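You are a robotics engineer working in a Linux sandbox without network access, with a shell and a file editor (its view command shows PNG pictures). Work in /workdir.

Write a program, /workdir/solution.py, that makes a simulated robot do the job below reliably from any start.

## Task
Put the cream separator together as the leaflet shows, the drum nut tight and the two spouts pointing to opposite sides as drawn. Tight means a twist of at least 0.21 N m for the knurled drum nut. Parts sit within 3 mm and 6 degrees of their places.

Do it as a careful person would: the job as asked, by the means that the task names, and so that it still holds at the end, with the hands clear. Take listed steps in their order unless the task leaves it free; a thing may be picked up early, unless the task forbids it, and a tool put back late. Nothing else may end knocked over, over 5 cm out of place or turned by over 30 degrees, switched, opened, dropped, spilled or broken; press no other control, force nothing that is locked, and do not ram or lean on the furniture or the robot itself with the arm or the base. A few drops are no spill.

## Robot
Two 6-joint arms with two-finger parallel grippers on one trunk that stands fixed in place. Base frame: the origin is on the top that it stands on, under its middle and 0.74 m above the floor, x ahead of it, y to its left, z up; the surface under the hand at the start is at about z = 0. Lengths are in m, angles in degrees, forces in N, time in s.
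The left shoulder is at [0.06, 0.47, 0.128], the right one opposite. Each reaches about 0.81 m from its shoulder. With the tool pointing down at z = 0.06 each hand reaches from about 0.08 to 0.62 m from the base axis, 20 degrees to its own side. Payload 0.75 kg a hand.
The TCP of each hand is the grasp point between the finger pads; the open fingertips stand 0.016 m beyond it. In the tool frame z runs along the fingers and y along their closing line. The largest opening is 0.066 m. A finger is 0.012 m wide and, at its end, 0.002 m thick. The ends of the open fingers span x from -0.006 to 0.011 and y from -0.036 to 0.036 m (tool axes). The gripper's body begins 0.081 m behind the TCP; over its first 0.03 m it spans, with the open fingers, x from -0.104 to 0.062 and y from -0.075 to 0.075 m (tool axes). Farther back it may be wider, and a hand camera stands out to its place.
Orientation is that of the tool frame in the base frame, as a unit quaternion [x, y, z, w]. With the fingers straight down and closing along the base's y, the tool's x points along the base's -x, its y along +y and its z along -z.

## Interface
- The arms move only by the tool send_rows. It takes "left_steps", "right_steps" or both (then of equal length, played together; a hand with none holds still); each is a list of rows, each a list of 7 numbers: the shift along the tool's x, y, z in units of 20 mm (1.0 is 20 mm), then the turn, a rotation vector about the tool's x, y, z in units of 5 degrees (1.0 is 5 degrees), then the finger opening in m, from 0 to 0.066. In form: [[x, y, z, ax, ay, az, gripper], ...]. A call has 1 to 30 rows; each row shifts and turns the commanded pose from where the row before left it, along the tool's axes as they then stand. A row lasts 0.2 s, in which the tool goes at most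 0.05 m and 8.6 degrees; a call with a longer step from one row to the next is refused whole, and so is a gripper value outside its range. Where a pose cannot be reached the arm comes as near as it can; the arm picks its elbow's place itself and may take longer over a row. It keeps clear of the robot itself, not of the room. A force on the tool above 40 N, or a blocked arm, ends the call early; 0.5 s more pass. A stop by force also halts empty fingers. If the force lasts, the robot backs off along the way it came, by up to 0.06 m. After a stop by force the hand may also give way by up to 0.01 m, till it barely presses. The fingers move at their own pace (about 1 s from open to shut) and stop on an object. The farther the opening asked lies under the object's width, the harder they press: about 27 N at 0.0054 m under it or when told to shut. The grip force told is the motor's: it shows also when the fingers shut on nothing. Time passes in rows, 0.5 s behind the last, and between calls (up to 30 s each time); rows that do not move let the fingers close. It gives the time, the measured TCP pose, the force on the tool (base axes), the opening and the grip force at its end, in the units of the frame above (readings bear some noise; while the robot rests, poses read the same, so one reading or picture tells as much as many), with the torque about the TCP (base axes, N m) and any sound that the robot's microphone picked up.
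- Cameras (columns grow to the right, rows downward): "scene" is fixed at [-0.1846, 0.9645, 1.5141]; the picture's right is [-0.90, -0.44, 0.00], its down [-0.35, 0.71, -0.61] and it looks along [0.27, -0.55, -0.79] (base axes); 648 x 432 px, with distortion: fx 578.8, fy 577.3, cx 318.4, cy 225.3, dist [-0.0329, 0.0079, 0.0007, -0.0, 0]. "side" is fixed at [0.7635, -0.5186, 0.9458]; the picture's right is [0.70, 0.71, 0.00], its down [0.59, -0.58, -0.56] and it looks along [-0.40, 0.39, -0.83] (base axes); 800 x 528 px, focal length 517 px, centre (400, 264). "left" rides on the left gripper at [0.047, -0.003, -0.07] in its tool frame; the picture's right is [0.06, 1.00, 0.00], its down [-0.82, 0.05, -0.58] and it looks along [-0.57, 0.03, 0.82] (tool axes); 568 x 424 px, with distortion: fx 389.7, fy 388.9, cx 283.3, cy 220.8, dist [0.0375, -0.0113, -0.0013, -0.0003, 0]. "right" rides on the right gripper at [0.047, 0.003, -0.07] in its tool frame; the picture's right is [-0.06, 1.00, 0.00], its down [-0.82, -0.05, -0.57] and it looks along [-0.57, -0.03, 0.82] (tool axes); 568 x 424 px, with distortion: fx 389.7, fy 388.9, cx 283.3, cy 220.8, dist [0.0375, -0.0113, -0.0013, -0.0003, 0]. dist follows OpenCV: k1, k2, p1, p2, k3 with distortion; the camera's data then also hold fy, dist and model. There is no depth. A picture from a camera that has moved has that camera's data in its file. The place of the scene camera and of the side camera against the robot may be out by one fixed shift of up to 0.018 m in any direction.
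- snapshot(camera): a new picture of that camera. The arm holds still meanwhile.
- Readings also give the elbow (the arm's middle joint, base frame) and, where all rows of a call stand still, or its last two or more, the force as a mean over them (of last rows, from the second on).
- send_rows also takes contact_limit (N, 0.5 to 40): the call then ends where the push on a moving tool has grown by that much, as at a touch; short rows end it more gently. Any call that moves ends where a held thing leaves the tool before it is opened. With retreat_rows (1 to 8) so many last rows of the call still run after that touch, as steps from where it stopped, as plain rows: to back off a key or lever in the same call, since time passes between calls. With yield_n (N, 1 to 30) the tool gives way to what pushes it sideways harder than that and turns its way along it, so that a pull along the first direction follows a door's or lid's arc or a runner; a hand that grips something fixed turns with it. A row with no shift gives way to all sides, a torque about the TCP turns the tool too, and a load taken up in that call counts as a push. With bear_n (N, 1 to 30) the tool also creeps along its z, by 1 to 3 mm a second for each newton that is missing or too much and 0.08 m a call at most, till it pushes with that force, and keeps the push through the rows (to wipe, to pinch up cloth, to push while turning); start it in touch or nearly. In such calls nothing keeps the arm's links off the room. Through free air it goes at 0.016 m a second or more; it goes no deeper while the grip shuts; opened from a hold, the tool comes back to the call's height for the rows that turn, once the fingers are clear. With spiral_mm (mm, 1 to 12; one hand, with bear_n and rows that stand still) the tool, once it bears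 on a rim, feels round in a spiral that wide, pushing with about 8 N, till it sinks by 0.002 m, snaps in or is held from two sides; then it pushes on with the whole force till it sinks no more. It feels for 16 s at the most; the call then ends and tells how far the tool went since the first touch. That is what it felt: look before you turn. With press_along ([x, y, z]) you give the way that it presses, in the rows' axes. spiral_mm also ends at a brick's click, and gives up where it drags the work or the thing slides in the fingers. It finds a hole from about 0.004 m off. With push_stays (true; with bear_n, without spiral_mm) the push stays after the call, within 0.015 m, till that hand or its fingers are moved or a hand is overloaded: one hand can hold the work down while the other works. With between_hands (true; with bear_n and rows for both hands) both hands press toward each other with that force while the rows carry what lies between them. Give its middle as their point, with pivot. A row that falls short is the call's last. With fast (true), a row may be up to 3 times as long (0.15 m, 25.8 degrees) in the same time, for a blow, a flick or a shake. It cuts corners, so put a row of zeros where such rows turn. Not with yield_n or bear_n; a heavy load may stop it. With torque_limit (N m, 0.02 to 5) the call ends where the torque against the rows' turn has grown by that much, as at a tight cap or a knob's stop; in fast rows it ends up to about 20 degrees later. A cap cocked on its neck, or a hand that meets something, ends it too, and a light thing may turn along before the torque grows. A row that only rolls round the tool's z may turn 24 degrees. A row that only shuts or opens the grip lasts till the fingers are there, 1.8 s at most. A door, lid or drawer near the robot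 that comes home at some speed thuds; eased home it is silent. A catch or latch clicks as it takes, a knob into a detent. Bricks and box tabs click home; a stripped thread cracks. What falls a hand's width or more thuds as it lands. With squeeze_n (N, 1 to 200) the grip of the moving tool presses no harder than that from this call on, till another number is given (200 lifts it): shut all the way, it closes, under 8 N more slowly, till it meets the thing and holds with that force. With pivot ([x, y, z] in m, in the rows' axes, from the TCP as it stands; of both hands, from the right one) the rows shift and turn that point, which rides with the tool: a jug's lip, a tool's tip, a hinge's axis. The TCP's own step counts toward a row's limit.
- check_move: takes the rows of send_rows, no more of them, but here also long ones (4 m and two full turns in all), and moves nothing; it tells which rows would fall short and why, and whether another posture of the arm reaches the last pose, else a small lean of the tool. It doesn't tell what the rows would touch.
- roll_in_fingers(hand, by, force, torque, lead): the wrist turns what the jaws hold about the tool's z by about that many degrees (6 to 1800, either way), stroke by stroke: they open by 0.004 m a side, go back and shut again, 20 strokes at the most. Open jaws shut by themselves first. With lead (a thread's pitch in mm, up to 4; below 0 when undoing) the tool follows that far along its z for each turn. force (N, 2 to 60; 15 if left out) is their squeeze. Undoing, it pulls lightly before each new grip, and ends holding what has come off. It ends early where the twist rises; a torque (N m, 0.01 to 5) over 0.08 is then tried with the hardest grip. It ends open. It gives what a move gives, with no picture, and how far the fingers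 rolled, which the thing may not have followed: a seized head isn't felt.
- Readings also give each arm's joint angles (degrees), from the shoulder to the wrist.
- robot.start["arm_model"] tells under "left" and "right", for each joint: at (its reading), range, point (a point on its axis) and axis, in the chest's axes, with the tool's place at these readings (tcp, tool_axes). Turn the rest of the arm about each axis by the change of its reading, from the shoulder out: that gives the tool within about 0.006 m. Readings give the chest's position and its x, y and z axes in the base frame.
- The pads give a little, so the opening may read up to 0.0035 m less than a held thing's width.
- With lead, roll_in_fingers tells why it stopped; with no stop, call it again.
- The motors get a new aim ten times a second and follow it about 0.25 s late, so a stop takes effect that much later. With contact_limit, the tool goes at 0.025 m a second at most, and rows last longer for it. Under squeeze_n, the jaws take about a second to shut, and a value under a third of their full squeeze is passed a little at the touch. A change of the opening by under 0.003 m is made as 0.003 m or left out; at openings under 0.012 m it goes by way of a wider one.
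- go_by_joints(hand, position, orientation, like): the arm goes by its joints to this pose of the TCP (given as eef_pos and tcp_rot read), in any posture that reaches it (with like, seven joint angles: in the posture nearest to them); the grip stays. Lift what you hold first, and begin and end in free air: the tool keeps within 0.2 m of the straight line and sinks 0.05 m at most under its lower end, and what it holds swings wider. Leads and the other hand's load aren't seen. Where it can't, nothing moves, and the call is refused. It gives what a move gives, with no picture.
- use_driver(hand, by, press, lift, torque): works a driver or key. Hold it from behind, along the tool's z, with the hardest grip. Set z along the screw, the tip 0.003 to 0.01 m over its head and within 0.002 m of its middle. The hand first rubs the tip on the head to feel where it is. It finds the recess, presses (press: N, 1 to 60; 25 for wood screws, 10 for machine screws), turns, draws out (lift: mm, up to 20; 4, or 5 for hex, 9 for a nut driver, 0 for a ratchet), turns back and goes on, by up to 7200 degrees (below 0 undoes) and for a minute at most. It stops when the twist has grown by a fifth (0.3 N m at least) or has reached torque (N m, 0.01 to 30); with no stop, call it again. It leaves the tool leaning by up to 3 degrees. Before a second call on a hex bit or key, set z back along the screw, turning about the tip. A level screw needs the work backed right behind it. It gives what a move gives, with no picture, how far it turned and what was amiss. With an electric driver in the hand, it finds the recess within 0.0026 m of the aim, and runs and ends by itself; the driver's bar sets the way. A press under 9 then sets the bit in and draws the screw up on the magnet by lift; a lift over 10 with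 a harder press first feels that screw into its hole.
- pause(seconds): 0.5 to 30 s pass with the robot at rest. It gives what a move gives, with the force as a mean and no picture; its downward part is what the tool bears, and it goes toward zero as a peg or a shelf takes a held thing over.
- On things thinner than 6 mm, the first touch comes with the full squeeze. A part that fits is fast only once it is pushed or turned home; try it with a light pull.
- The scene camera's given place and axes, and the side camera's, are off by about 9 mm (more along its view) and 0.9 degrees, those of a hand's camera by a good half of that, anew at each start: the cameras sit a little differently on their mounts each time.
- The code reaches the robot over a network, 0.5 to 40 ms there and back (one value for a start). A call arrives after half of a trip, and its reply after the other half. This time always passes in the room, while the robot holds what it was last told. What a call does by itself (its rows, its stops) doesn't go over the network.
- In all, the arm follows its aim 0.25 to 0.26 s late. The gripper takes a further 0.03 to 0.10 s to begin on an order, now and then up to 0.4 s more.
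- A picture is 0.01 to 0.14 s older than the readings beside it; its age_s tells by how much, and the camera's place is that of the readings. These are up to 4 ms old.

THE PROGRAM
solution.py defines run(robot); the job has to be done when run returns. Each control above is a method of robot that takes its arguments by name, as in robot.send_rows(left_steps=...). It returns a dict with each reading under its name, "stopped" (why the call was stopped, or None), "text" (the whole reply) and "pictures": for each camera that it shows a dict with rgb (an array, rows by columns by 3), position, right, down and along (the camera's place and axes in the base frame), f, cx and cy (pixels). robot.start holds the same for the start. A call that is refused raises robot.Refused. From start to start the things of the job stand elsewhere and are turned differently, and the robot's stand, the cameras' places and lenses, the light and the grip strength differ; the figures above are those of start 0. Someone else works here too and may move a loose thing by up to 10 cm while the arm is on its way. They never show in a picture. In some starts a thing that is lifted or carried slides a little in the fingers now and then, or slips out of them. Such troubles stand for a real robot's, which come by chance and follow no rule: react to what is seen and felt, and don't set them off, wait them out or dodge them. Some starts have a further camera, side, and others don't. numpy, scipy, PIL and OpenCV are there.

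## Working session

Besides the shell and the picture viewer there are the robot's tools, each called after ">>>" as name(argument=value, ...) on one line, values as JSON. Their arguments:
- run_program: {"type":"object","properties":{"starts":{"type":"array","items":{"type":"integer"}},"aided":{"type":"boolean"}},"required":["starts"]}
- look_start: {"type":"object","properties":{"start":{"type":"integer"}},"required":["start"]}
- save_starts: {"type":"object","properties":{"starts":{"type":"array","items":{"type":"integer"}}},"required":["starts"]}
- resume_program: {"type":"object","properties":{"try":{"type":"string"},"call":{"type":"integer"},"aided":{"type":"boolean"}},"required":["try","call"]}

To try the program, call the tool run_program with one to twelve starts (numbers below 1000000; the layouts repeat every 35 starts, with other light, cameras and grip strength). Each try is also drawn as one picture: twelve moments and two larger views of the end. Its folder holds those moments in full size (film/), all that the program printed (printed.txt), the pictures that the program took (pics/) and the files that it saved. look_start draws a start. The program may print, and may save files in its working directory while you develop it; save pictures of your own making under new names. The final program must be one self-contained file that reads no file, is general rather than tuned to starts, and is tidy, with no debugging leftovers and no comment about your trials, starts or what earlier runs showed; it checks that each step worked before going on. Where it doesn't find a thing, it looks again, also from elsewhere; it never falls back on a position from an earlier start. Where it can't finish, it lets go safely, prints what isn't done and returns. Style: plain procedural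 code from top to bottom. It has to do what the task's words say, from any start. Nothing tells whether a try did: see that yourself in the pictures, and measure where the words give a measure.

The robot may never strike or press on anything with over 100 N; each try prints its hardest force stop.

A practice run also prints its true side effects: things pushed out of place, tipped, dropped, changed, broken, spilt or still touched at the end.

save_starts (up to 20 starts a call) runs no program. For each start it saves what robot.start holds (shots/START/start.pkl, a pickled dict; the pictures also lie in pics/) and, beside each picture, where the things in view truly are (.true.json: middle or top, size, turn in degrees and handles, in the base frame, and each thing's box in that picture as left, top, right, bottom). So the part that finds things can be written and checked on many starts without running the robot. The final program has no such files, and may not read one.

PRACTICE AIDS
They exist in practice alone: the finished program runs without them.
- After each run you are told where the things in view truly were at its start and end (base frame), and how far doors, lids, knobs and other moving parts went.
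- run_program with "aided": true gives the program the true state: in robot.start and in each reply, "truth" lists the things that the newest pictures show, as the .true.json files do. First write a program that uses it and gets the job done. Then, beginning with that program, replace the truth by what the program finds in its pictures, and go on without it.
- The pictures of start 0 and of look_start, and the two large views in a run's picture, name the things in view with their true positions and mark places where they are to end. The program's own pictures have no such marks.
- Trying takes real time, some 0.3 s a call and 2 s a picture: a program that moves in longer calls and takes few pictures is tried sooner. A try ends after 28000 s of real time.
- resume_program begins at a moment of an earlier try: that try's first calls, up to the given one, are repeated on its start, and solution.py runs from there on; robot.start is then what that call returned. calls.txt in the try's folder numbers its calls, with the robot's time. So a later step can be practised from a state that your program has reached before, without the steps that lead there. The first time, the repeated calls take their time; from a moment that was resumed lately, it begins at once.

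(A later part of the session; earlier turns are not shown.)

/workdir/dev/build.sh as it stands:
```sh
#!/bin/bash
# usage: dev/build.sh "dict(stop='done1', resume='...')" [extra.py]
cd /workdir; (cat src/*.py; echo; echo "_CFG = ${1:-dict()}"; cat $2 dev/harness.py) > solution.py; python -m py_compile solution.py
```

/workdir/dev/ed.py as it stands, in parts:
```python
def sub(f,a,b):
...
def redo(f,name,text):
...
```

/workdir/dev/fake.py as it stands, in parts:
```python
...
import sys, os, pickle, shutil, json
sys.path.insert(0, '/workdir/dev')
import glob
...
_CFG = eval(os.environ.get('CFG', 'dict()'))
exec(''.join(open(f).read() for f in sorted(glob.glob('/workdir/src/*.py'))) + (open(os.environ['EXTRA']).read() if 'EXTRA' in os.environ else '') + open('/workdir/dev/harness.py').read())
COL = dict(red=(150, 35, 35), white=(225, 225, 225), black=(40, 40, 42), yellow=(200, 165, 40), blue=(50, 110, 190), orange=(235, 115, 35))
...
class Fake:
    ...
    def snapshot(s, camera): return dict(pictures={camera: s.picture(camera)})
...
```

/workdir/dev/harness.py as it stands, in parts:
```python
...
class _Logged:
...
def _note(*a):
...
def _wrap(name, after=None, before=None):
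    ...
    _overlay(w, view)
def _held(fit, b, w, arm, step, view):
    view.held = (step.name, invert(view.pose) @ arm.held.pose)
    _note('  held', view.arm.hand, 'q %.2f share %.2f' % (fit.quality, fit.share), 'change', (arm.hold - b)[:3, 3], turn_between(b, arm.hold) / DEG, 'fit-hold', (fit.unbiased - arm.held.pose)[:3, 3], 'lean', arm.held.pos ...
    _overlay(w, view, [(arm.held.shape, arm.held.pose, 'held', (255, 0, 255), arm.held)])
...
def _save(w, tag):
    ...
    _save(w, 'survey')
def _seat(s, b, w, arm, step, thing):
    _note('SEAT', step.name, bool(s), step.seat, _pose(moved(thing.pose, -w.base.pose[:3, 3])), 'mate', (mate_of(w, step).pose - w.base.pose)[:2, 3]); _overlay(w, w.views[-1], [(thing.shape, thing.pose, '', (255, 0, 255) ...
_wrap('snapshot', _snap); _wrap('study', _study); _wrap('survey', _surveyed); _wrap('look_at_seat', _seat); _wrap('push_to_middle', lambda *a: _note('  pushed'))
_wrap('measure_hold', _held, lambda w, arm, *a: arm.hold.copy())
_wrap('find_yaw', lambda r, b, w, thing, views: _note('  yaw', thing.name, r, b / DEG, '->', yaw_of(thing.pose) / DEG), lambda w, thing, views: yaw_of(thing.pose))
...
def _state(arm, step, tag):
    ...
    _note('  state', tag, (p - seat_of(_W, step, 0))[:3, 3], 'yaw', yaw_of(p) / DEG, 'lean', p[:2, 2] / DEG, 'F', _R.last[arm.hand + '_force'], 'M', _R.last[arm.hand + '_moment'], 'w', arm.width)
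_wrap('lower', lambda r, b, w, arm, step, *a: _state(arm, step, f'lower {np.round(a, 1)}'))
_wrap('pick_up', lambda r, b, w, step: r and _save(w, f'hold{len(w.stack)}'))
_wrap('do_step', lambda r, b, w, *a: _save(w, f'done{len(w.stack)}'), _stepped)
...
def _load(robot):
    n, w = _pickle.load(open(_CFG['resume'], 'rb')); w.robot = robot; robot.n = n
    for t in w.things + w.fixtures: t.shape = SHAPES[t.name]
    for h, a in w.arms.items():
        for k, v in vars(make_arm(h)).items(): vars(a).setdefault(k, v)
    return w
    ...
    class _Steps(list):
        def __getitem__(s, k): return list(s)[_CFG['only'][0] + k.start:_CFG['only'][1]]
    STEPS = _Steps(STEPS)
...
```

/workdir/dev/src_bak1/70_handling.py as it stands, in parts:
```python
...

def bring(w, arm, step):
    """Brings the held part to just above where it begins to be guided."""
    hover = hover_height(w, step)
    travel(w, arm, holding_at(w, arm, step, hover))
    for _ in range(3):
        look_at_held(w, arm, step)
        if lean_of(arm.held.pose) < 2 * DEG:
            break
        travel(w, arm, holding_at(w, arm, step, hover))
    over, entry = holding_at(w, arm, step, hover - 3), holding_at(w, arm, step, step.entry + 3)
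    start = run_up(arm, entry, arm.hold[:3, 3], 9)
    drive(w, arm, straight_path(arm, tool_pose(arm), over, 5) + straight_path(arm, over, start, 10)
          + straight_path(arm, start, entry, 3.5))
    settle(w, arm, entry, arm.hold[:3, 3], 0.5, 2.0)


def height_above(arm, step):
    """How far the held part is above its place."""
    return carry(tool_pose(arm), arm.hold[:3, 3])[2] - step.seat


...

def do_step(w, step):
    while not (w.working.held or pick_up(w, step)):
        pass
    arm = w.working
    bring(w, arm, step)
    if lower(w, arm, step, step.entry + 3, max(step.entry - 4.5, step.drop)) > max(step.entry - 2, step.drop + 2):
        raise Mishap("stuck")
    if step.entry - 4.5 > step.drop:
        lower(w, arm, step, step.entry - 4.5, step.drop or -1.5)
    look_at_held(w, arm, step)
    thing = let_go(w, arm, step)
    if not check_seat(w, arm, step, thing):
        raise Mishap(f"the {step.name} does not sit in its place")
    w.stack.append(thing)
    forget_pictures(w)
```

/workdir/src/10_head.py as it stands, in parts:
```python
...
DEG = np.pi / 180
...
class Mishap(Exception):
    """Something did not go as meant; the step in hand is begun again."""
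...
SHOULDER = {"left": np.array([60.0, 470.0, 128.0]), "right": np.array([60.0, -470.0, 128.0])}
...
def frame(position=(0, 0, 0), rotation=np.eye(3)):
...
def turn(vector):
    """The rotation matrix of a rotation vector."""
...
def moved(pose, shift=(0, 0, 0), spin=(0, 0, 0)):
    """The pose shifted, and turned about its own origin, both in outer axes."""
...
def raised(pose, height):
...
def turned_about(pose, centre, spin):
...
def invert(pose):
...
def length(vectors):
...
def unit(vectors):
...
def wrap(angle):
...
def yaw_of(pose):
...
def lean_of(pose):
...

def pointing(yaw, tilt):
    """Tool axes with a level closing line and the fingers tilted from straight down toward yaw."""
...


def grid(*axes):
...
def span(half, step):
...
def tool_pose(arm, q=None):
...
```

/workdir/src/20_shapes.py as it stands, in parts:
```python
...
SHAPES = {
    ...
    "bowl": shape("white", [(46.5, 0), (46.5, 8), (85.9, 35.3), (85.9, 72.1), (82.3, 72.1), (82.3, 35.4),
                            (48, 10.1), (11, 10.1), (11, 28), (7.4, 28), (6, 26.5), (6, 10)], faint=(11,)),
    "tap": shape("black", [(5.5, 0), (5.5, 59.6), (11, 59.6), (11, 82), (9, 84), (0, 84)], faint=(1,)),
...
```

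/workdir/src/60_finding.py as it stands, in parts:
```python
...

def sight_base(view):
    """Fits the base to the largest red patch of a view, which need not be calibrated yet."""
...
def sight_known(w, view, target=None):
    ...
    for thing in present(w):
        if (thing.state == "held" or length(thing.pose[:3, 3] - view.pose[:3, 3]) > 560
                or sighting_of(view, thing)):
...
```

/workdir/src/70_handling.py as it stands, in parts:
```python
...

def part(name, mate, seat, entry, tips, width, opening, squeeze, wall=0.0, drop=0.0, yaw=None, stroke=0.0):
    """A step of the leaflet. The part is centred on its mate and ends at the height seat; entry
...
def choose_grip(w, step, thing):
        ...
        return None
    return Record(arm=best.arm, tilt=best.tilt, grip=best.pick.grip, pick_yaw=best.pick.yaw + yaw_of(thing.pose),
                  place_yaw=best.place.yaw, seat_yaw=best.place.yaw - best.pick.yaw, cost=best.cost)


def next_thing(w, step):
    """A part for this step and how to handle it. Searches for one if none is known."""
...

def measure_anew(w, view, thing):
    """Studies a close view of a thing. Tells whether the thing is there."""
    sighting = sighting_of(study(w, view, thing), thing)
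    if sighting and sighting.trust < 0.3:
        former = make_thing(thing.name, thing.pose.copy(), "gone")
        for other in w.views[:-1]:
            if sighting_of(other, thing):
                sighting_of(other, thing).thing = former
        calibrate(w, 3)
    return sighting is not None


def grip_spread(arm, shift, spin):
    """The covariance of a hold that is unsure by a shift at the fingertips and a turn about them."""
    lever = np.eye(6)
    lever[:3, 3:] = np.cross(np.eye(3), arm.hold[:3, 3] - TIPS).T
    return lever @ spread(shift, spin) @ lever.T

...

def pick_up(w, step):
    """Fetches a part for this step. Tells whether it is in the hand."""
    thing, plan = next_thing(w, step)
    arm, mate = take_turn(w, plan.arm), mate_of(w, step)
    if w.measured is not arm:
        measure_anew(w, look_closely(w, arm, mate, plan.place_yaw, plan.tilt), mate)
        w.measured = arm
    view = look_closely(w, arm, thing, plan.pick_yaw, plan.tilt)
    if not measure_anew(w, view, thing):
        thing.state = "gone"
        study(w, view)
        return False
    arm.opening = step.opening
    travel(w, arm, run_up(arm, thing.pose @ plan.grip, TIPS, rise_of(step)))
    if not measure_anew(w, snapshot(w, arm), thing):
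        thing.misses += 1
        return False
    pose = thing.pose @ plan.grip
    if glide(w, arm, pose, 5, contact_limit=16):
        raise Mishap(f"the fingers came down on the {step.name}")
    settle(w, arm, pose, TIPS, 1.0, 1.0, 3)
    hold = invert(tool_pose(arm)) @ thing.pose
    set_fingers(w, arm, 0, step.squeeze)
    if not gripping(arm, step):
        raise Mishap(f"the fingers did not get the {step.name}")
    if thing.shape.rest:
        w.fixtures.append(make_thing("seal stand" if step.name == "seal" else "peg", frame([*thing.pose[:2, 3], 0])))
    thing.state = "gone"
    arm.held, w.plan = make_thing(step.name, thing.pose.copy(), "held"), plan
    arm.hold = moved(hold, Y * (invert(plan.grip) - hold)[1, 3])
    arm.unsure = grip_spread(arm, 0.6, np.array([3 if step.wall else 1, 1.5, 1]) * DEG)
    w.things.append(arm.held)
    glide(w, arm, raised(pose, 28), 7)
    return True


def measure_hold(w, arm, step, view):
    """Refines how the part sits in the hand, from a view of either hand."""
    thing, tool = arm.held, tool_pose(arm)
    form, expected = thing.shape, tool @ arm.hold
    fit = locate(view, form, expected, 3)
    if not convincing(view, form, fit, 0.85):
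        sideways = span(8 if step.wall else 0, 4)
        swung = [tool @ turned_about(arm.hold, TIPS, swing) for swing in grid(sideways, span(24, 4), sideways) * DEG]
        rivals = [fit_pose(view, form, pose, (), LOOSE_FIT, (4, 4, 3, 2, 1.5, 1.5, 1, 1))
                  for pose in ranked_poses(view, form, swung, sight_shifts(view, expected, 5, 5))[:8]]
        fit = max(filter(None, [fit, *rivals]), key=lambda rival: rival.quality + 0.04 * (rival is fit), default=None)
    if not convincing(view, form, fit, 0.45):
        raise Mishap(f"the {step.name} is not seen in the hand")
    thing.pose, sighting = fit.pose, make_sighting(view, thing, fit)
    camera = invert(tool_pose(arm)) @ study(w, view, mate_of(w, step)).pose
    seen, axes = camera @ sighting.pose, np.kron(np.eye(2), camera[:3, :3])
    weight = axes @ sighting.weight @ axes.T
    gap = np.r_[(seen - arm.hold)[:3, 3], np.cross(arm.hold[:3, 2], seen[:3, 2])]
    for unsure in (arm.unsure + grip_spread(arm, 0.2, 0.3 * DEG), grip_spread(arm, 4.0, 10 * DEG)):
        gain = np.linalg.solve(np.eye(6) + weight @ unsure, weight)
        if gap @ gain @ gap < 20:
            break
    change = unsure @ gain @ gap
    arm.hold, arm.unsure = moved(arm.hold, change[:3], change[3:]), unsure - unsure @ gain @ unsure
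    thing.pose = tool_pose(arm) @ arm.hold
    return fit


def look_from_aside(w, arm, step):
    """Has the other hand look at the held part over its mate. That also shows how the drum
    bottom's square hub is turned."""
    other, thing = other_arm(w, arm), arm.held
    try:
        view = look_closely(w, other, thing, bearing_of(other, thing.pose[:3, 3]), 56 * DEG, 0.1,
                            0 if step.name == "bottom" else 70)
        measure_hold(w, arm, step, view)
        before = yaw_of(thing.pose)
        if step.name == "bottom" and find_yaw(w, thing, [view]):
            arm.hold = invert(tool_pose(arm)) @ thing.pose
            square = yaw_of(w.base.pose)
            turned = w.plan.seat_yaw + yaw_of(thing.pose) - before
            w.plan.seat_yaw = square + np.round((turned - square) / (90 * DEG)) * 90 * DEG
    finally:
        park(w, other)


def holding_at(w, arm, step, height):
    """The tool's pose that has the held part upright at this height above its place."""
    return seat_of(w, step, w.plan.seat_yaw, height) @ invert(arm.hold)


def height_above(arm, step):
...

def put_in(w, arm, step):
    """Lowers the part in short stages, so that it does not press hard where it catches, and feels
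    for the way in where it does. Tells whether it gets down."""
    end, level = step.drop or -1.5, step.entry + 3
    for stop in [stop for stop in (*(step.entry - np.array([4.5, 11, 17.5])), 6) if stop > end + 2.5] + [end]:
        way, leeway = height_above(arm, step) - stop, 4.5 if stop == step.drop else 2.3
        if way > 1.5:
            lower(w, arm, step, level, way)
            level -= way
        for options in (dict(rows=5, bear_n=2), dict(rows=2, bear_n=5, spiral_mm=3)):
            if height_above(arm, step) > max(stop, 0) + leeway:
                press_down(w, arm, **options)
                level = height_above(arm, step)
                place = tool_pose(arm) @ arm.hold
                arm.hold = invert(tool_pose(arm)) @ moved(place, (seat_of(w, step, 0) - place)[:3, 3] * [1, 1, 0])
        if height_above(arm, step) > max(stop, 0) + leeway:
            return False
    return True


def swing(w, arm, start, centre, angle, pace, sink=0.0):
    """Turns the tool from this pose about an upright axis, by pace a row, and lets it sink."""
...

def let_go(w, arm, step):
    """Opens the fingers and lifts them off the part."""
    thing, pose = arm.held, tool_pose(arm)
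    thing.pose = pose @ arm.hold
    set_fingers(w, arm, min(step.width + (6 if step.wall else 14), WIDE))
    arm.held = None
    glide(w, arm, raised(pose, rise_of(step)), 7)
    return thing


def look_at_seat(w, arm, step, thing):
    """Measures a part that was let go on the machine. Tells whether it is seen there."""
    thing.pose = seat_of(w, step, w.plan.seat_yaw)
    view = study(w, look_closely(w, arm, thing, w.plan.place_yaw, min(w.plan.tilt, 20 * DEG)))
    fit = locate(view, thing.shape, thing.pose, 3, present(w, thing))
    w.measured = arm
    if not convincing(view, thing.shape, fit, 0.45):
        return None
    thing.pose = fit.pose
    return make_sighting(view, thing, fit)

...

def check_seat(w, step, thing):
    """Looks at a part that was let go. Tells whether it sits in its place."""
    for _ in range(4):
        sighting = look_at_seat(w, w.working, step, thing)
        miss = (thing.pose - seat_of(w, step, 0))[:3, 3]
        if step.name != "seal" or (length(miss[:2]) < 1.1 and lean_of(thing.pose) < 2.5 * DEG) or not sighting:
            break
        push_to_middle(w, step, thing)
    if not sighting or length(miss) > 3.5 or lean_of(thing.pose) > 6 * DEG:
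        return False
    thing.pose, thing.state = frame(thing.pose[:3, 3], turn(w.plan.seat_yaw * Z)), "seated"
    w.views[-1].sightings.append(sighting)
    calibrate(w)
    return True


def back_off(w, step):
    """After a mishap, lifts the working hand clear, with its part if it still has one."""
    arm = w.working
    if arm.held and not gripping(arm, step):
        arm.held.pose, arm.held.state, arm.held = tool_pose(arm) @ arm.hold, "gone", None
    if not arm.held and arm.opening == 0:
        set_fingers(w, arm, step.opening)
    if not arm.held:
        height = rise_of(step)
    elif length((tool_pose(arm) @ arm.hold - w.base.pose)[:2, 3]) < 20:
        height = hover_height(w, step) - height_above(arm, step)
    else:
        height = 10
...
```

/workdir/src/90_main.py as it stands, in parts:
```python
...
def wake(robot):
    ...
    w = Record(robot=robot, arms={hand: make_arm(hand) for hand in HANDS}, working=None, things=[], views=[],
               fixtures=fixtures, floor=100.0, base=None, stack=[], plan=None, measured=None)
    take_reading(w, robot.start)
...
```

```bash
cd /workdir && cp -r src /tmp/src_019 && python - <<'E'
import sys; sys.path.insert(0,'/workdir/dev')
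from ed import *
f='src/70_handling.py'
sub('src/20_shapes.py','(7.4, 28), (6, 26.5), (6, 10)], faint=(11,))','(7.4, 28), (6, 26.5), (6, 10)], faint=(0, 1, 11))')
s=open(f).read()
a=s.index('def part('); b=s.index('TIGHT = ')
s=s[:a]+'''def part(name, mate, seat, entry, tips, width, opening, squeeze, wall=0.0, drop=0.0, yaw=None, stroke=0.0,
         feel=False):
    """A step of the leaflet. The part is centred on its mate and ends at the height seat; entry
    above that it begins to be guided, and drop above that it is let go. The fingertips take it
    at the height tips of the part: across its middle, or by its wall at this radius. It ends
    turned by yaw against the base, and the hand has to be able to turn it by stroke there.
    With feel, its mate stands firmly enough to feel on it for the way in."""
    return Record(**locals())


STEPS = [
    part("bottom", "base", 67, 13, tips=50, width=14, opening=40, squeeze=200, stroke=90 * DEG, feel=True),
    part("seal", "bottom", 88, 3.5, tips=2.5, width=3.7, opening=16, squeeze=8, wall=28.1, drop=4.8),
    part("distributor", "bottom", 91, 76, tips=44, width=20.2, opening=44, squeeze=20, feel=True),
    *[part("disc", "distributor", 95 + 3.5 * k, 37.5 - 3.5 * k, tips=-5.5, width=51, opening=64, squeeze=14,
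           drop=8.5 - 0.2 * k, feel=True) for k in range(8)],
    part("top disc", "distributor", 123, 9, tips=17, width=27.6, opening=46, squeeze=20, feel=True),
    part("hood", "bottom", 92, 18, tips=56, width=36.2, opening=54, squeeze=25, feel=True),
    part("nut", "hood", 154, 13, tips=6.5, width=32, opening=48, squeeze=14, drop=9, stroke=100 * DEG),
    part("skim spout", "base", 65, 7, tips=57.5, width=7.6, opening=24, squeeze=200, wall=47.3, yaw=90 * DEG),
    part("cream spout", "skim spout", 125, 7, tips=43.5, width=7.6, opening=24, squeeze=200, wall=47.3,
         yaw=-90 * DEG),
    part("chamber", "cream spout", 171, 7, tips=22, width=4.2, opening=22, squeeze=200, wall=49),
    part("float", "chamber", 183, 8, tips=15, width=16, opening=34, squeeze=15),
    part("bowl", "chamber", 203, 7, tips=48, width=3.7, opening=24, squeeze=200, wall=84.1),
    part("tap", "bowl", 213, 18.5, tips=70, width=22, opening=44, squeeze=200),
]
'''+s[b:]
open(f,'w').write(s)
sub(f,'''    return Record(arm=best.arm, tilt=best.tilt, grip=best.pick.grip, pick_yaw=best.pick.yaw + yaw_of(thing.pose),
                  place_yaw=best.place.yaw, seat_yaw=best.place.yaw - best.pick.yaw, cost=best.cost)''','''    return Record(arm=best.arm, tilt=best.tilt, grip=best.pick.grip, pick_yaw=best.pick.yaw + yaw_of(thing.pose),
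                  place_yaw=best.place.yaw, seat_yaw=best.place.yaw - best.pick.yaw, cost=best.cost, tries=0)''')
redo(f,'next_thing','''
def read_yaw(w, thing, view=None):
    """Finds which way a spout points, with further pictures if this one does not show it."""
    if view and find_yaw(w, thing, [view]):
        return
    arm = take_turn(w, min(w.arms.values(), key=lambda arm: length(thing.pose[:3, 3] - SHOULDER[arm.hand])))
    for swing in np.array([0, 60, -60]) * DEG:
        view = study(w, look_closely(w, arm, thing, bearing_of(arm, thing.pose[:3, 3]) + swing, 0, back=90), thing)
        if find_yaw(w, thing, [view]):
            return
    raise Mishap(f"the channel of the {thing.name} is not seen")


def next_thing(w, step):
    """A part for this step and how to handle it. Searches for one if none is known."""
    def known():
        return [thing for thing in present(w) if thing.name == step.name and thing.state in ("standing", "loose")]

    if not known():
        lost = [thing.pose[:3, 3] for thing in w.things if thing.name == step.name and thing.state == "gone"]
        unseen = 0.02 + sum(np.exp(-(length((CELLS - place)[:, :2]) / 130) ** 2) for place in lost[-1:])
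        search(w, known, unseen * np.ones(len(CELLS)), 30)
    for thing in sorted(known(), key=lambda thing: (thing.state != "loose", thing.misses, -min(thing.hits, 1.5),
                                                    thing.pose[0, 3])):
        if step.yaw is not None and not thing.turned:
            read_yaw(w, thing)
        plan = choose_grip(w, step, thing)
        if plan:
            return thing, plan
    raise Mishap(f"the {step.name} is out of reach" if known() else f"the {step.name} is not found")
''')
redo(f,'measure_anew','''
def measure_anew(w, view, thing):
    """Studies a close view of a thing. Tells whether the thing is there."""
    sighting = sighting_of(study(w, view, thing), thing)
    if thing.state == "loose":
        fit = locate(view, thing.shape, thing.pose, 5, present(w, thing))
        if convincing(view, thing.shape, fit, 0.45):
            thing.pose = aligned(thing.pose, fit.pose)
        return convincing(view, thing.shape, fit, 0.45)
    if sighting and sighting.trust < 0.3:
        former = make_thing(thing.name, thing.pose.copy(), "gone")
        for other in w.views[:-1]:
            if sighting_of(other, thing):
                sighting_of(other, thing).thing = former
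        calibrate(w, 3)
    return sighting is not None
''')
sub('src/10_head.py','''def pointing(yaw, tilt):''','''def aligned(pose, other):
    """The pose moved onto the origin and z axis of another, without a turn about that axis."""
    axis = np.cross(pose[:3, 2], other[:3, 2])
    angle = np.arctan2(length(axis), pose[:3, 2] @ other[:3, 2])
    return frame(other[:3, 3], turn(unit(axis) * angle) @ pose[:3, :3])


def pointing(yaw, tilt):''')
sub('src/60_finding.py','if (thing.state == "held" or length','if (thing.state in ("held", "loose") or length')
sub('src/60_finding.py','''def sight_base(view):''','''def best_fit(view, form, fit, poses, shifts, others=()):
    """The best of a given fit and of those that begin at these poses and shifts."""
    rivals = [fit_pose(view, form, pose, others, LOOSE_FIT, (4, 4, 3, 2, 1.5, 1.5, 1, 1))
              for pose in ranked_poses(view, form, poses, shifts, others)[:8]]
    return max(filter(None, [fit, *rivals]), key=lambda rival: rival.quality + 0.04 * (rival is fit), default=None)


def sight_base(view):''')
redo(f,'pick_up','''
def pick_up(w, step):
    """Fetches a part for this step."""
    thing, plan = next_thing(w, step)
    arm, mate = take_turn(w, plan.arm), mate_of(w, step)
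    if w.measured is not arm:
        measure_anew(w, look_closely(w, arm, mate, plan.place_yaw, plan.tilt), mate)
        w.measured = arm
    view, yaw = look_closely(w, arm, thing, plan.pick_yaw, plan.tilt), yaw_of(thing.pose)
    if not measure_anew(w, view, thing):
        thing.state = "gone"
        study(w, view)
        raise Mishap(f"the {step.name} is not where it was")
    if step.yaw is not None and find_yaw(w, thing, [view]) and abs(wrap(yaw_of(thing.pose) - yaw)) > 8 * DEG:
        raise Mishap(f"the {step.name} has been turned")
    arm.opening = step.opening
    travel(w, arm, run_up(arm, thing.pose @ plan.grip, TIPS, rise_of(step)))
    if not measure_anew(w, snapshot(w, arm), thing):
        thing.misses += 1
        raise Mishap(f"the {step.name} is not where it was")
    pose = thing.pose @ plan.grip
    glide(w, arm, pose, 5)
    if tool_pose(arm)[2, 3] > pose[2, 3] + 7:
        raise Mishap(f"the fingers came down on the {step.name}")
    settle(w, arm, pose, TIPS, 1.0, 1.0, 3)
    hold = invert(tool_pose(arm)) @ thing.pose
    set_fingers(w, arm, 0, step.squeeze)
    if not gripping(arm, step):
        raise Mishap(f"the fingers did not get the {step.name}")
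    if thing.state == "standing":
        w.home = thing.pose.copy()
        if thing.shape.rest:
            w.fixtures.append(make_thing("seal stand" if step.name == "seal" else "peg", frame([*w.home[:2, 3], 0])))
    thing.state = "gone"
    arm.held, w.plan = make_thing(step.name, thing.pose.copy(), "held"), plan
    arm.hold = moved(hold, Y * (invert(plan.grip) - hold)[1, 3])
    arm.unsure = grip_spread(arm, 0.6, np.array([3 if step.wall else 1, 1.5, 1]) * DEG)
    w.things.append(arm.held)
    lift(w, arm, step, 28)


def lift(w, arm, step, height):
    """Lifts the held part straight up; over the machine, until it is clear of it."""
    if length((tool_pose(arm) @ arm.hold - w.base.pose)[:2, 3]) < 30:
        height = hover_height(w, step) - height_above(arm, step)
    if height > 3:
        glide(w, arm, raised(tool_pose(arm), height), 7, False)
''')
redo(f,'measure_hold','''
def measure_hold(w, arm, step, view):
    """Refines how the part sits in the hand, from a view of either hand. Tells whether it shows."""
    thing, tool = arm.held, tool_pose(arm)
    form, expected, others = thing.shape, tool @ arm.hold, present(w, arm.held)
    fit = locate(view, form, expected, 3, others)
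    if not convincing(view, form, fit, 0.85):
        sideways = span(8 if step.wall else 0, 4)
        swung = [tool @ turned_about(arm.hold, TIPS, swing) for swing in grid(sideways, span(28, 4), sideways) * DEG]
        fit = best_fit(view, form, fit, swung, sight_shifts(view, expected, 7, 7), others)
    if not convincing(view, form, fit, 0.45):
        return False
    thing.pose, sighting = fit.pose, make_sighting(view, thing, fit)
    study(w, view, mate_of(w, step))
    camera, weight = invert(tool_pose(arm)) @ view.pose, sighting.weight
    if view.arm is not arm:
        weight = loosened(weight, sighting.pose[:3, 3], 0.5, 0.025)
    seen, axes = camera @ sighting.pose, np.kron(np.eye(2), camera[:3, :3])
    weight = axes @ weight @ axes.T
    gap = np.r_[(seen - arm.hold)[:3, 3], np.cross(arm.hold[:3, 2], seen[:3, 2])]
    slid = grip_spread(arm, np.array([4, 0.4, 4]), np.array([10, 10, 10] if step.wall else [3, 10, 3]) * DEG)
    for unsure in (arm.unsure + grip_spread(arm, 0.2, 0.3 * DEG), arm.unsure + slid):
        gain = np.linalg.solve(np.eye(6) + weight @ unsure, weight)
        if gap @ gain @ gap < 20:
            break
    change = unsure @ gain @ gap
    arm.hold, arm.unsure = moved(arm.hold, change[:3], change[3:]), unsure - unsure @ gain @ unsure
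    thing.pose = tool_pose(arm) @ arm.hold
    return True
''')
redo('src/50_model.py','make_sighting','''
def loosened(weight, ray, across, along):
    """The weight of a measured pose with some more doubt across its ray and, as a share, along it."""
    doubts = spread(across, 0.25 * DEG)
    doubts[:3, :3] += np.outer(ray, ray) * along ** 2
    return np.linalg.solve(np.eye(6) + weight @ doubts, weight)


def make_sighting(view, thing, fit):
    """A fit as a measurement in the camera's axes, no surer than shapes are known."""
    ray = fit.pose[:3, 3] - view.pose[:3, 3]
    weight = loosened(fit.information, ray, 0.1 + 0.0004 * length(ray), 0.004)
    axes = np.kron(np.eye(2), view.pose[:3, :3])
    return Record(thing=thing, pose=invert(view.pose) @ fit.unbiased, weight=axes.T @ weight @ axes, trust=1.0)
''')
redo(f,'look_from_aside','''
def look_from_aside(w, arm, step):
    """Has the other hand look at the held part over its mate. That also shows how the drum
    bottom's square hub is turned."""
    other, thing, hub = other_arm(w, arm), arm.held, step.name == "bottom"
    try:
        for swing in np.array([0, 30, -30] if hub else [0]) * DEG:
            view = look_closely(w, other, thing, bearing_of(other, thing.pose[:3, 3]) + swing, 56 * DEG, 0.1,
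                                0 if hub else 70)
            seen, before = measure_hold(w, arm, step, view), yaw_of(thing.pose)
            if seen and hub and find_yaw(w, thing, [view]):
                arm.hold = invert(tool_pose(arm)) @ thing.pose
                square = yaw_of(w.base.pose)
                turned = w.plan.seat_yaw + yaw_of(thing.pose) - before
                w.plan.seat_yaw = square + np.round((turned - square) / (90 * DEG)) * 90 * DEG
                break
    except Mishap:
        pass
    park(w, other)
''')
redo(f,'holding_at','''
def holding_at(w, arm, step, height, shift=(0, 0, 0)):
    """The tool's pose that has the held part upright at this height above its place."""
    return moved(seat_of(w, step, w.plan.seat_yaw, height) @ invert(arm.hold), shift)
''')
redo(f,'bring','''
def bring(w, arm, step):
    """Brings the held part to just above where it begins to be guided."""
    hover = hover_height(w, step)
    for _ in range(3):
        travel(w, arm, holding_at(w, arm, step, hover))
        if not measure_hold(w, arm, step, snapshot(w, arm)):
            raise Mishap(f"the {step.name} is not seen in the hand")
        if step.name == "seal" or lean_of(arm.held.pose) < 2 * DEG:
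            break
    if step.name == "seal":
        count_as_fallen(w, arm, step)
    elif step.name == "bottom" or w.plan.tries > 1:
        look_from_aside(w, arm, step)
    over, entry = holding_at(w, arm, step, hover - 3), holding_at(w, arm, step, step.entry + 3)
    start = run_up(arm, entry, arm.hold[:3, 3], 9)
    drive(w, arm, straight_path(arm, tool_pose(arm), over, 5) + straight_path(arm, over, start, 10)
          + straight_path(arm, start, entry, 3.5))
    settle(w, arm, entry, arm.hold[:3, 3], 0.5, 2.0)
''')
redo(f,'lower','''
def lower(w, arm, start, way):
    """Lowers the arm's aim by so much from this pose."""
    drive(w, arm, straight_path(arm, start, raised(start, -way), 3.5 + way / 12), False)
''')
redo(f,'put_in','''
def put_in(w, arm, step):
    """Lowers the part in short stages, so that it does not press hard where it catches, and feels
    for the way in where it does. Tells whether it gets down."""
    end, aim = step.drop or -1.5, holding_at(w, arm, step, step.entry + 3)
    presses = [dict(rows=5, bear_n=2)] + [dict(rows=2, bear_n=5, spiral_mm=3)] * step.feel
    for stop in [stop for stop in (*(step.entry - np.array([4.5, 11, 17.5])), 6) if stop > end + 2.5] + [end]:
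        way, enough = height_above(arm, step) - stop, max(stop, 0) + (3.5 if stop == step.drop else 2.3)
        if way > 1.5:
            lower(w, arm, aim, way)
            aim = raised(aim, -way)
        for options in presses:
            if height_above(arm, step) > enough:
                press_down(w, arm, **options)
                aim = frame(tool_pose(arm)[:3, 3], aim[:3, :3])
        if height_above(arm, step) > enough:
            return False
    if step.name in ("bottom", "tap"):
        measure_hold(w, arm, step, snapshot(w, arm))
    return height_above(arm, step) < max(step.drop, 0) + 4
''')
redo(f,'holding_at','''
def holding_at(w, arm, step, height):
    """The tool's pose that has the held part upright at this height above its place."""
    return seat_of(w, step, w.plan.seat_yaw, height) @ invert(arm.hold)
''')
redo(f,'let_go','''
def let_go(w, arm, step):
    """Opens the fingers and lifts them off the part."""
    thing, pose = arm.held, tool_pose(arm)
    thing.pose, thing.state = pose @ arm.hold, "loose"
    set_fingers(w, arm, min(step.width + (6 if step.wall else 14), WIDE))
    arm.held = None
    glide(w, arm, raised(pose, rise_of(step)), 7)
    return thing


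def put_back(w, arm, step):
    """Sets the held part down where it stood."""
    pose = w.home @ invert(arm.hold)
    travel(w, arm, raised(pose, 35))
    glide(w, arm, raised(pose, 2), 5)
    press_down(w, arm, rows=5, bear_n=2)
    thing = let_go(w, arm, step)
    thing.pose, thing.state, thing.hits = w.home, "standing", 1.5
''')
redo(f,'look_at_seat','''
def look_at_seat(w, arm, step, thing, swing=0.0):
    """Measures a part that was let go on the machine. Gives a sighting if it is seen there."""
    form, others = thing.shape, present(w, thing)
    seat = thing.pose = seat_of(w, step, w.plan.seat_yaw)
    view = look_closely(w, arm, thing, w.plan.place_yaw + swing, min(w.plan.tilt, 20 * DEG))
    study(w, view, mate_of(w, step))
    fit, w.measured = locate(view, form, seat, 3, others), arm
    if not convincing(view, form, fit, 0.6):
        poses = [moved(seat, height * Z, (x * DEG, y * DEG, 0))
                 for x, y, height in grid(span(24, 6), span(24, 6), np.arange(0, step.entry + 8, 10))]
        fit = best_fit(view, form, fit, poses, sight_shifts(view, seat, 8, 6), others)
    if not convincing(view, form, fit, 0.45):
        return None
    thing.pose = aligned(seat, fit.pose)
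    return make_sighting(view, thing, fit)


def in_place(w, step, thing):
    """Whether a part is where the leaflet wants it."""
    miss = (thing.pose - seat_of(w, step, 0))[:3, 3]
    if step.name == "seal":
        return length(miss[:2]) < 1.1 and lean_of(thing.pose) < 2.5 * DEG
    return (length(miss[:2]) < 3 and abs(miss[2]) < 2.5 and lean_of(thing.pose) < 4 * DEG
            and (step.yaw is None or abs(wrap(yaw_of(thing.pose) - yaw_of(w.base.pose) - step.yaw)) < 3 * DEG))
''')
redo(f,'check_seat','''
def check_seat(w, step, thing):
    """Looks at a part that was let go, from another side too if it seems out of its place."""
    for swing in np.array([0, 0, 0, 0, 0] if step.name == "seal" else [0, 40]) * DEG:
        sighting = look_at_seat(w, w.working, step, thing, swing)
        view = w.views[-1]
        if sighting and step.yaw is not None:
            read_yaw(w, thing, view)
        if sighting and in_place(w, step, thing):
            thing.pose, thing.state = frame(thing.pose[:3, 3], turn(yaw_of(thing.pose) * Z)), "seated"
            view.sightings.append(sighting)
            calibrate(w)
            return
        if sighting and step.name == "seal":
            push_to_middle(w, step, thing)
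    thing.state, thing.turned = "loose" if sighting else "gone", step.yaw is not None
    raise Mishap(f"the {step.name} does not sit in its place")
''')
redo(f,'back_off','''
def back_off(w, step):
    """After a mishap, lifts the working hand clear, with its part if it still has one."""
    arm = w.working
    if arm.held and not gripping(arm, step):
        arm.held.pose, arm.held.state, arm.held = tool_pose(arm) @ arm.hold, "gone", None
    if arm.held:
        lift(w, arm, step, 10)
    elif arm.opening < WIDE:
        set_fingers(w, arm, max(arm.opening, step.opening))
        glide(w, arm, raised(tool_pose(arm), rise_of(step)), 6, False)
''')
redo(f,'do_step','''
def do_step(w, step):
    """Fetches a part, puts it in its place and checks that it sits there."""
    if w.working.held and w.plan.tries >= 3:
        put_back(w, w.working, step)
    if not w.working.held:
        pick_up(w, step)
    arm = w.working
    w.plan.tries += 1
    bring(w, arm, step)
    if not put_in(w, arm, step):
        raise Mishap(f"the {step.name} does not go in")
    if step.name == "nut":
        screw_down(w, arm, step)
    thing = let_go(w, arm, step)
    check_seat(w, step, thing)
    w.stack.append(thing)
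    forget_pictures(w)
''')
redo('src/90_main.py','run','''
def try_step(w, step):
    """Does a step, beginning anew after each mishap. Gives the last mishap if it stays undone."""
    reason = None
    for _ in range(10):
        try:
            if reason:
                back_off(w, step)
            return do_step(w, step)
        except Mishap as mishap:
            reason = str(mishap)
    return reason


def run(robot):
    w = wake(robot)
    survey(w)
    for step in STEPS[len(w.stack):]:
        reason = try_step(w, step)
        if reason:
            print(f"Not done, from the {step.name} on: {reason}.")
            return
    park(w, w.working)
''')
sub('src/90_main.py','plan=None, measured=None)','plan=None, home=None, measured=None)')
h='dev/harness.py'
sub(h,'''def _held(fit, b, w, arm, step, view):
    view.held''','''def _held(ok, b, w, arm, step, view):
    if not ok: _note('  held NOT SEEN', view.arm.hand); return
    fit = _FIT; view.held''')
sub(h,"'fit-hold', (fit.unbiased - arm.held.pose)[:3, 3]","'fit-hold', (view.pose @ _SIGHT.pose - arm.held.pose)[:3, 3]")
sub(h,"_wrap('measure_hold',","""def _made(s, b, view, thing, fit):
    global _FIT, _SIGHT
    if thing.state in ('held', 'loose'): _FIT, _SIGHT = fit, s
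_wrap('make_sighting', _made)
_wrap('put_back', lambda *a: _note('  PUT BACK'))
_wrap('measure_hold',""")
sub(h,"def _seat(s, b, w, arm, step, thing):\n    _note('SEAT', step.name, bool(s),","def _seat(s, b, w, arm, step, thing, *a):\n    _note('SEAT', step.name, bool(s) and round(_FIT.quality, 2),")
sub(h,"lambda r, b, w, arm, step, *a: _state(arm, step, f'lower {np.round(a, 1)}'))","lambda r, b, w, arm, start, way: _state(arm, _STEP, f'lower {way:.1f}'))")
sub(h,"lambda r, b, w, step: r and _save(w, f'hold{len(w.stack)}'))","lambda r, b, w, step: _save(w, f'hold{len(w.stack)}'))")
sub(h,"def __getitem__(s, k): return list(s)[_CFG['only'][0] + k.start:_CFG['only'][1]]","def __getitem__(s, k): return [list(s)[i] for i in _CFG['only']][k]")
sub(h,"    for t in w.things + w.fixtures: t.shape = SHAPES[t.name]\n    for h","    for t in w.things + w.fixtures: t.shape = SHAPES[t.name]\n    vars(w).setdefault('home', None)\n    for h")
E
cat > dev/e3.py <<'E'
def try_step(w, step):
    reason = None
    for _ in range(_CFG.get('tries', 5)):
        try:
            if reason:
                _save(w, 'mishap'); back_off(w, step)
            return do_step(w, step)
        except Mishap as mishap:
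            reason = str(mishap)
            if 'not found' in reason: break
    return reason
_search = search
def search(w, found, unseen, limit): _search(w, found, unseen, limit if not w.floor == 0 else 8)
E
for k in 0 13; do (EXTRA=/workdir/dev/e3.py CFG="dict(only=[0,1,2,3,11,12,14,15,16,17,18,19])" python dev/fake.py $k 2>&1 | tail -12) & done; wait; grep -E 'MISHAP|SEAT|yaw .* (True|False)' /tmp/fake{0,13}/notes.txt | cut -c1-170
```

```text
calls 278 t 459.2 cpu 86 steps 12
0 closest (0.0, 252)
Not done, from the bowl on: the bowl is not found.
calls 284 t 454.9 cpu 85 steps 10
13 closest (3.5, 133)
/tmp/fake0/notes.txt:47 73   yaw base False 0.0 -> 0.0
/tmp/fake0/notes.txt:47 73   yaw skim spout True 0.0 -> -95.66
/tmp/fake0/notes.txt:47 73   yaw seal True 0.0 -> -7.01
/tmp/fake0/notes.txt:47 73   yaw cream spout True 0.0 -> -88.68
/tmp/fake0/notes.txt:60 94   yaw bottom False -22.99 -> -22.99
/tmp/fake0/notes.txt:62 97   yaw bottom True -22.98 -> -29.1
/tmp/fake0/notes.txt:72 116 SEAT bottom 0.88 67 [ 0.24  0.4  66.33] lean [0.08 0.09] mate [0. 0.]
/tmp/fake0/notes.txt:87 141 SEAT seal 0.84 88 [ 0.07  0.02 87.87] lean [0.06 0.06] mate [0.26 0.12]
/tmp/fake0/notes.txt:107 170 SEAT distributor 0.82 91 [ 0.05 -0.02 90.6 ] lean [0.19 0.12] mate [0.34 0.19]
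/tmp/fake0/notes.txt:128 206 SEAT disc 0.86 95.0 [ 0.21 -0.15 94.46] lean [ 0.13 -0.08] mate [0.05 0.06]
/tmp/fake0/notes.txt:144 229 SEAT top disc 0.94 123 [ -0.1    0.14 122.92] lean [0.21 0.02] mate [0.07 0.15]
/tmp/fake0/notes.txt:165 262 SEAT hood 0.95 92 [ 0.25  0.22 91.45] lean [-0.04 -0.08] mate [0.23 0.05]
/tmp/fake0/notes.txt:167 268   yaw skim spout True -95.66 -> -95.13
/tmp/fake0/notes.txt:182 297 SEAT skim spout 0.8 65 [ 0.05  0.   64.69] lean [0.04 0.11] mate [0. 0.]
/tmp/fake0/notes.txt:182 297   yaw skim spout True 90.0 -> 90.18
/tmp/fake0/notes.txt:184 301   yaw cream spout True -88.68 -> -89.67
/tmp/fake0/notes.txt:201 328 SEAT cream spout 0.86 125 [  0.04   0.03 124.83] lean [ 0.02 -0.  ] mate [0.09 0.01]
/tmp/fake0/notes.txt:201 328   yaw cream spout True -90.0 -> -87.5
/tmp/fake0/notes.txt:218 356 SEAT chamber 0.73 171 [  0.18   0.15 170.58] lean [ 0.01 -0.04] mate [0.09 0.09]
/tmp/fake0/notes.txt:237 387 SEAT float 0.92 183 [ -0.24   0.52 183.22] lean [-0.03  0.06] mate [0.12 0.08]
/tmp/fake0/notes.txt:257 424 SEAT bowl 0.77 203 [  0.24   0.27 202.4 ] lean [0.06 0.02] mate [0.11 0.04]
/tmp/fake0/notes.txt:277 456 SEAT tap 0.8 213 [ -1.25  -1.49 213.69] lean [0.12 0.12] mate [0.04 0.11]
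/tmp/fake13/notes.txt:75 116   yaw base False 0.0 -> 0.0
/tmp/fake13/notes.txt:75 116   yaw cream spout True 0.0 -> -89.11
/tmp/fake13/notes.txt:75 116   yaw seal True 0.0 -> -7.05
/tmp/fake13/notes.txt:75 116   yaw skim spout True 0.0 -> 165.68
/tmp/fake13/notes.txt:88 138   yaw bottom True -26.12 -> 4.45
/tmp/fake13/notes.txt:99 157 SEAT bottom 0.85 67 [ 0.09  0.18 66.34] lean [0.08 0.1 ] mate [0. 0.]
/tmp/fake13/notes.txt:116 187 SEAT seal 0.79 88 [-0.09  0.02 87.92] lean [ 0.   -0.03] mate [ 0.05 -0.2 ]
/tmp/fake13/notes.txt:138 223 SEAT distributor 0.72 91 [-0.09 -0.02 90.52] lean [0.1  0.11] mate [ 0.05 -0.01]
/tmp/fake13/notes.txt:161 262 SEAT disc 0.85 95.0 [ 0.17 -0.27 94.37] lean [ 0.19 -0.23] mate [ 0.02 -0.12]
/tmp/fake13/notes.txt:177 286 SEAT top disc 0.96 123 [ -0.07  -0.01 122.74] lean [ 0.1  -0.12] mate [-0.05 -0.02]
/tmp/fake13/notes.txt:198 320 SEAT hood 0.96 92 [ 0.2   0.2  91.39] lean [-0.11 -0.09] mate [ 0.1 -0.1]
/tmp/fake13/notes.txt:200 323   yaw skim spout True 165.68 -> 166.59
/tmp/fake13/notes.txt:215 349 SEAT skim spout 0.7 65 [-0.14  0.16 64.83] lean [ 0.02 -0.03] mate [0. 0.]
/tmp/fake13/notes.txt:215 349   yaw skim spout True 90.0 -> 89.43
/tmp/fake13/notes.txt:217 351   yaw cream spout True -89.11 -> -89.32
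/tmp/fake13/notes.txt:233 377 SEAT cream spout 0.83 125 [ -0.02   0.14 124.76] lean [-0.05  0.02] mate [-0.18  0.14]
/tmp/fake13/notes.txt:233 377   yaw cream spout True -90.0 -> -90.01
/tmp/fake13/notes.txt:250 404 SEAT chamber 0.71 171 [ -0.1    0.16 170.55] lean [-0.1  -0.03] mate [0.05 0.17]
/tmp/fake13/notes.txt:267 433 SEAT float 0.87 183 [ -0.47  -0.22 183.34] lean [-0.05 -0.01] mate [-0.19  0.1 ]
/tmp/fake13/notes.txt:284 455 MISHAP the bowl is not found
```

```bash
cd /workdir && dev/build.sh "dict(only=[0,1,12,13], tries=4, per={k:dict(only=[14,15,16,17,18,19]) for k in (20,21,22,23,24,26)})" dev/e3.py
```

```text
(no output)
```

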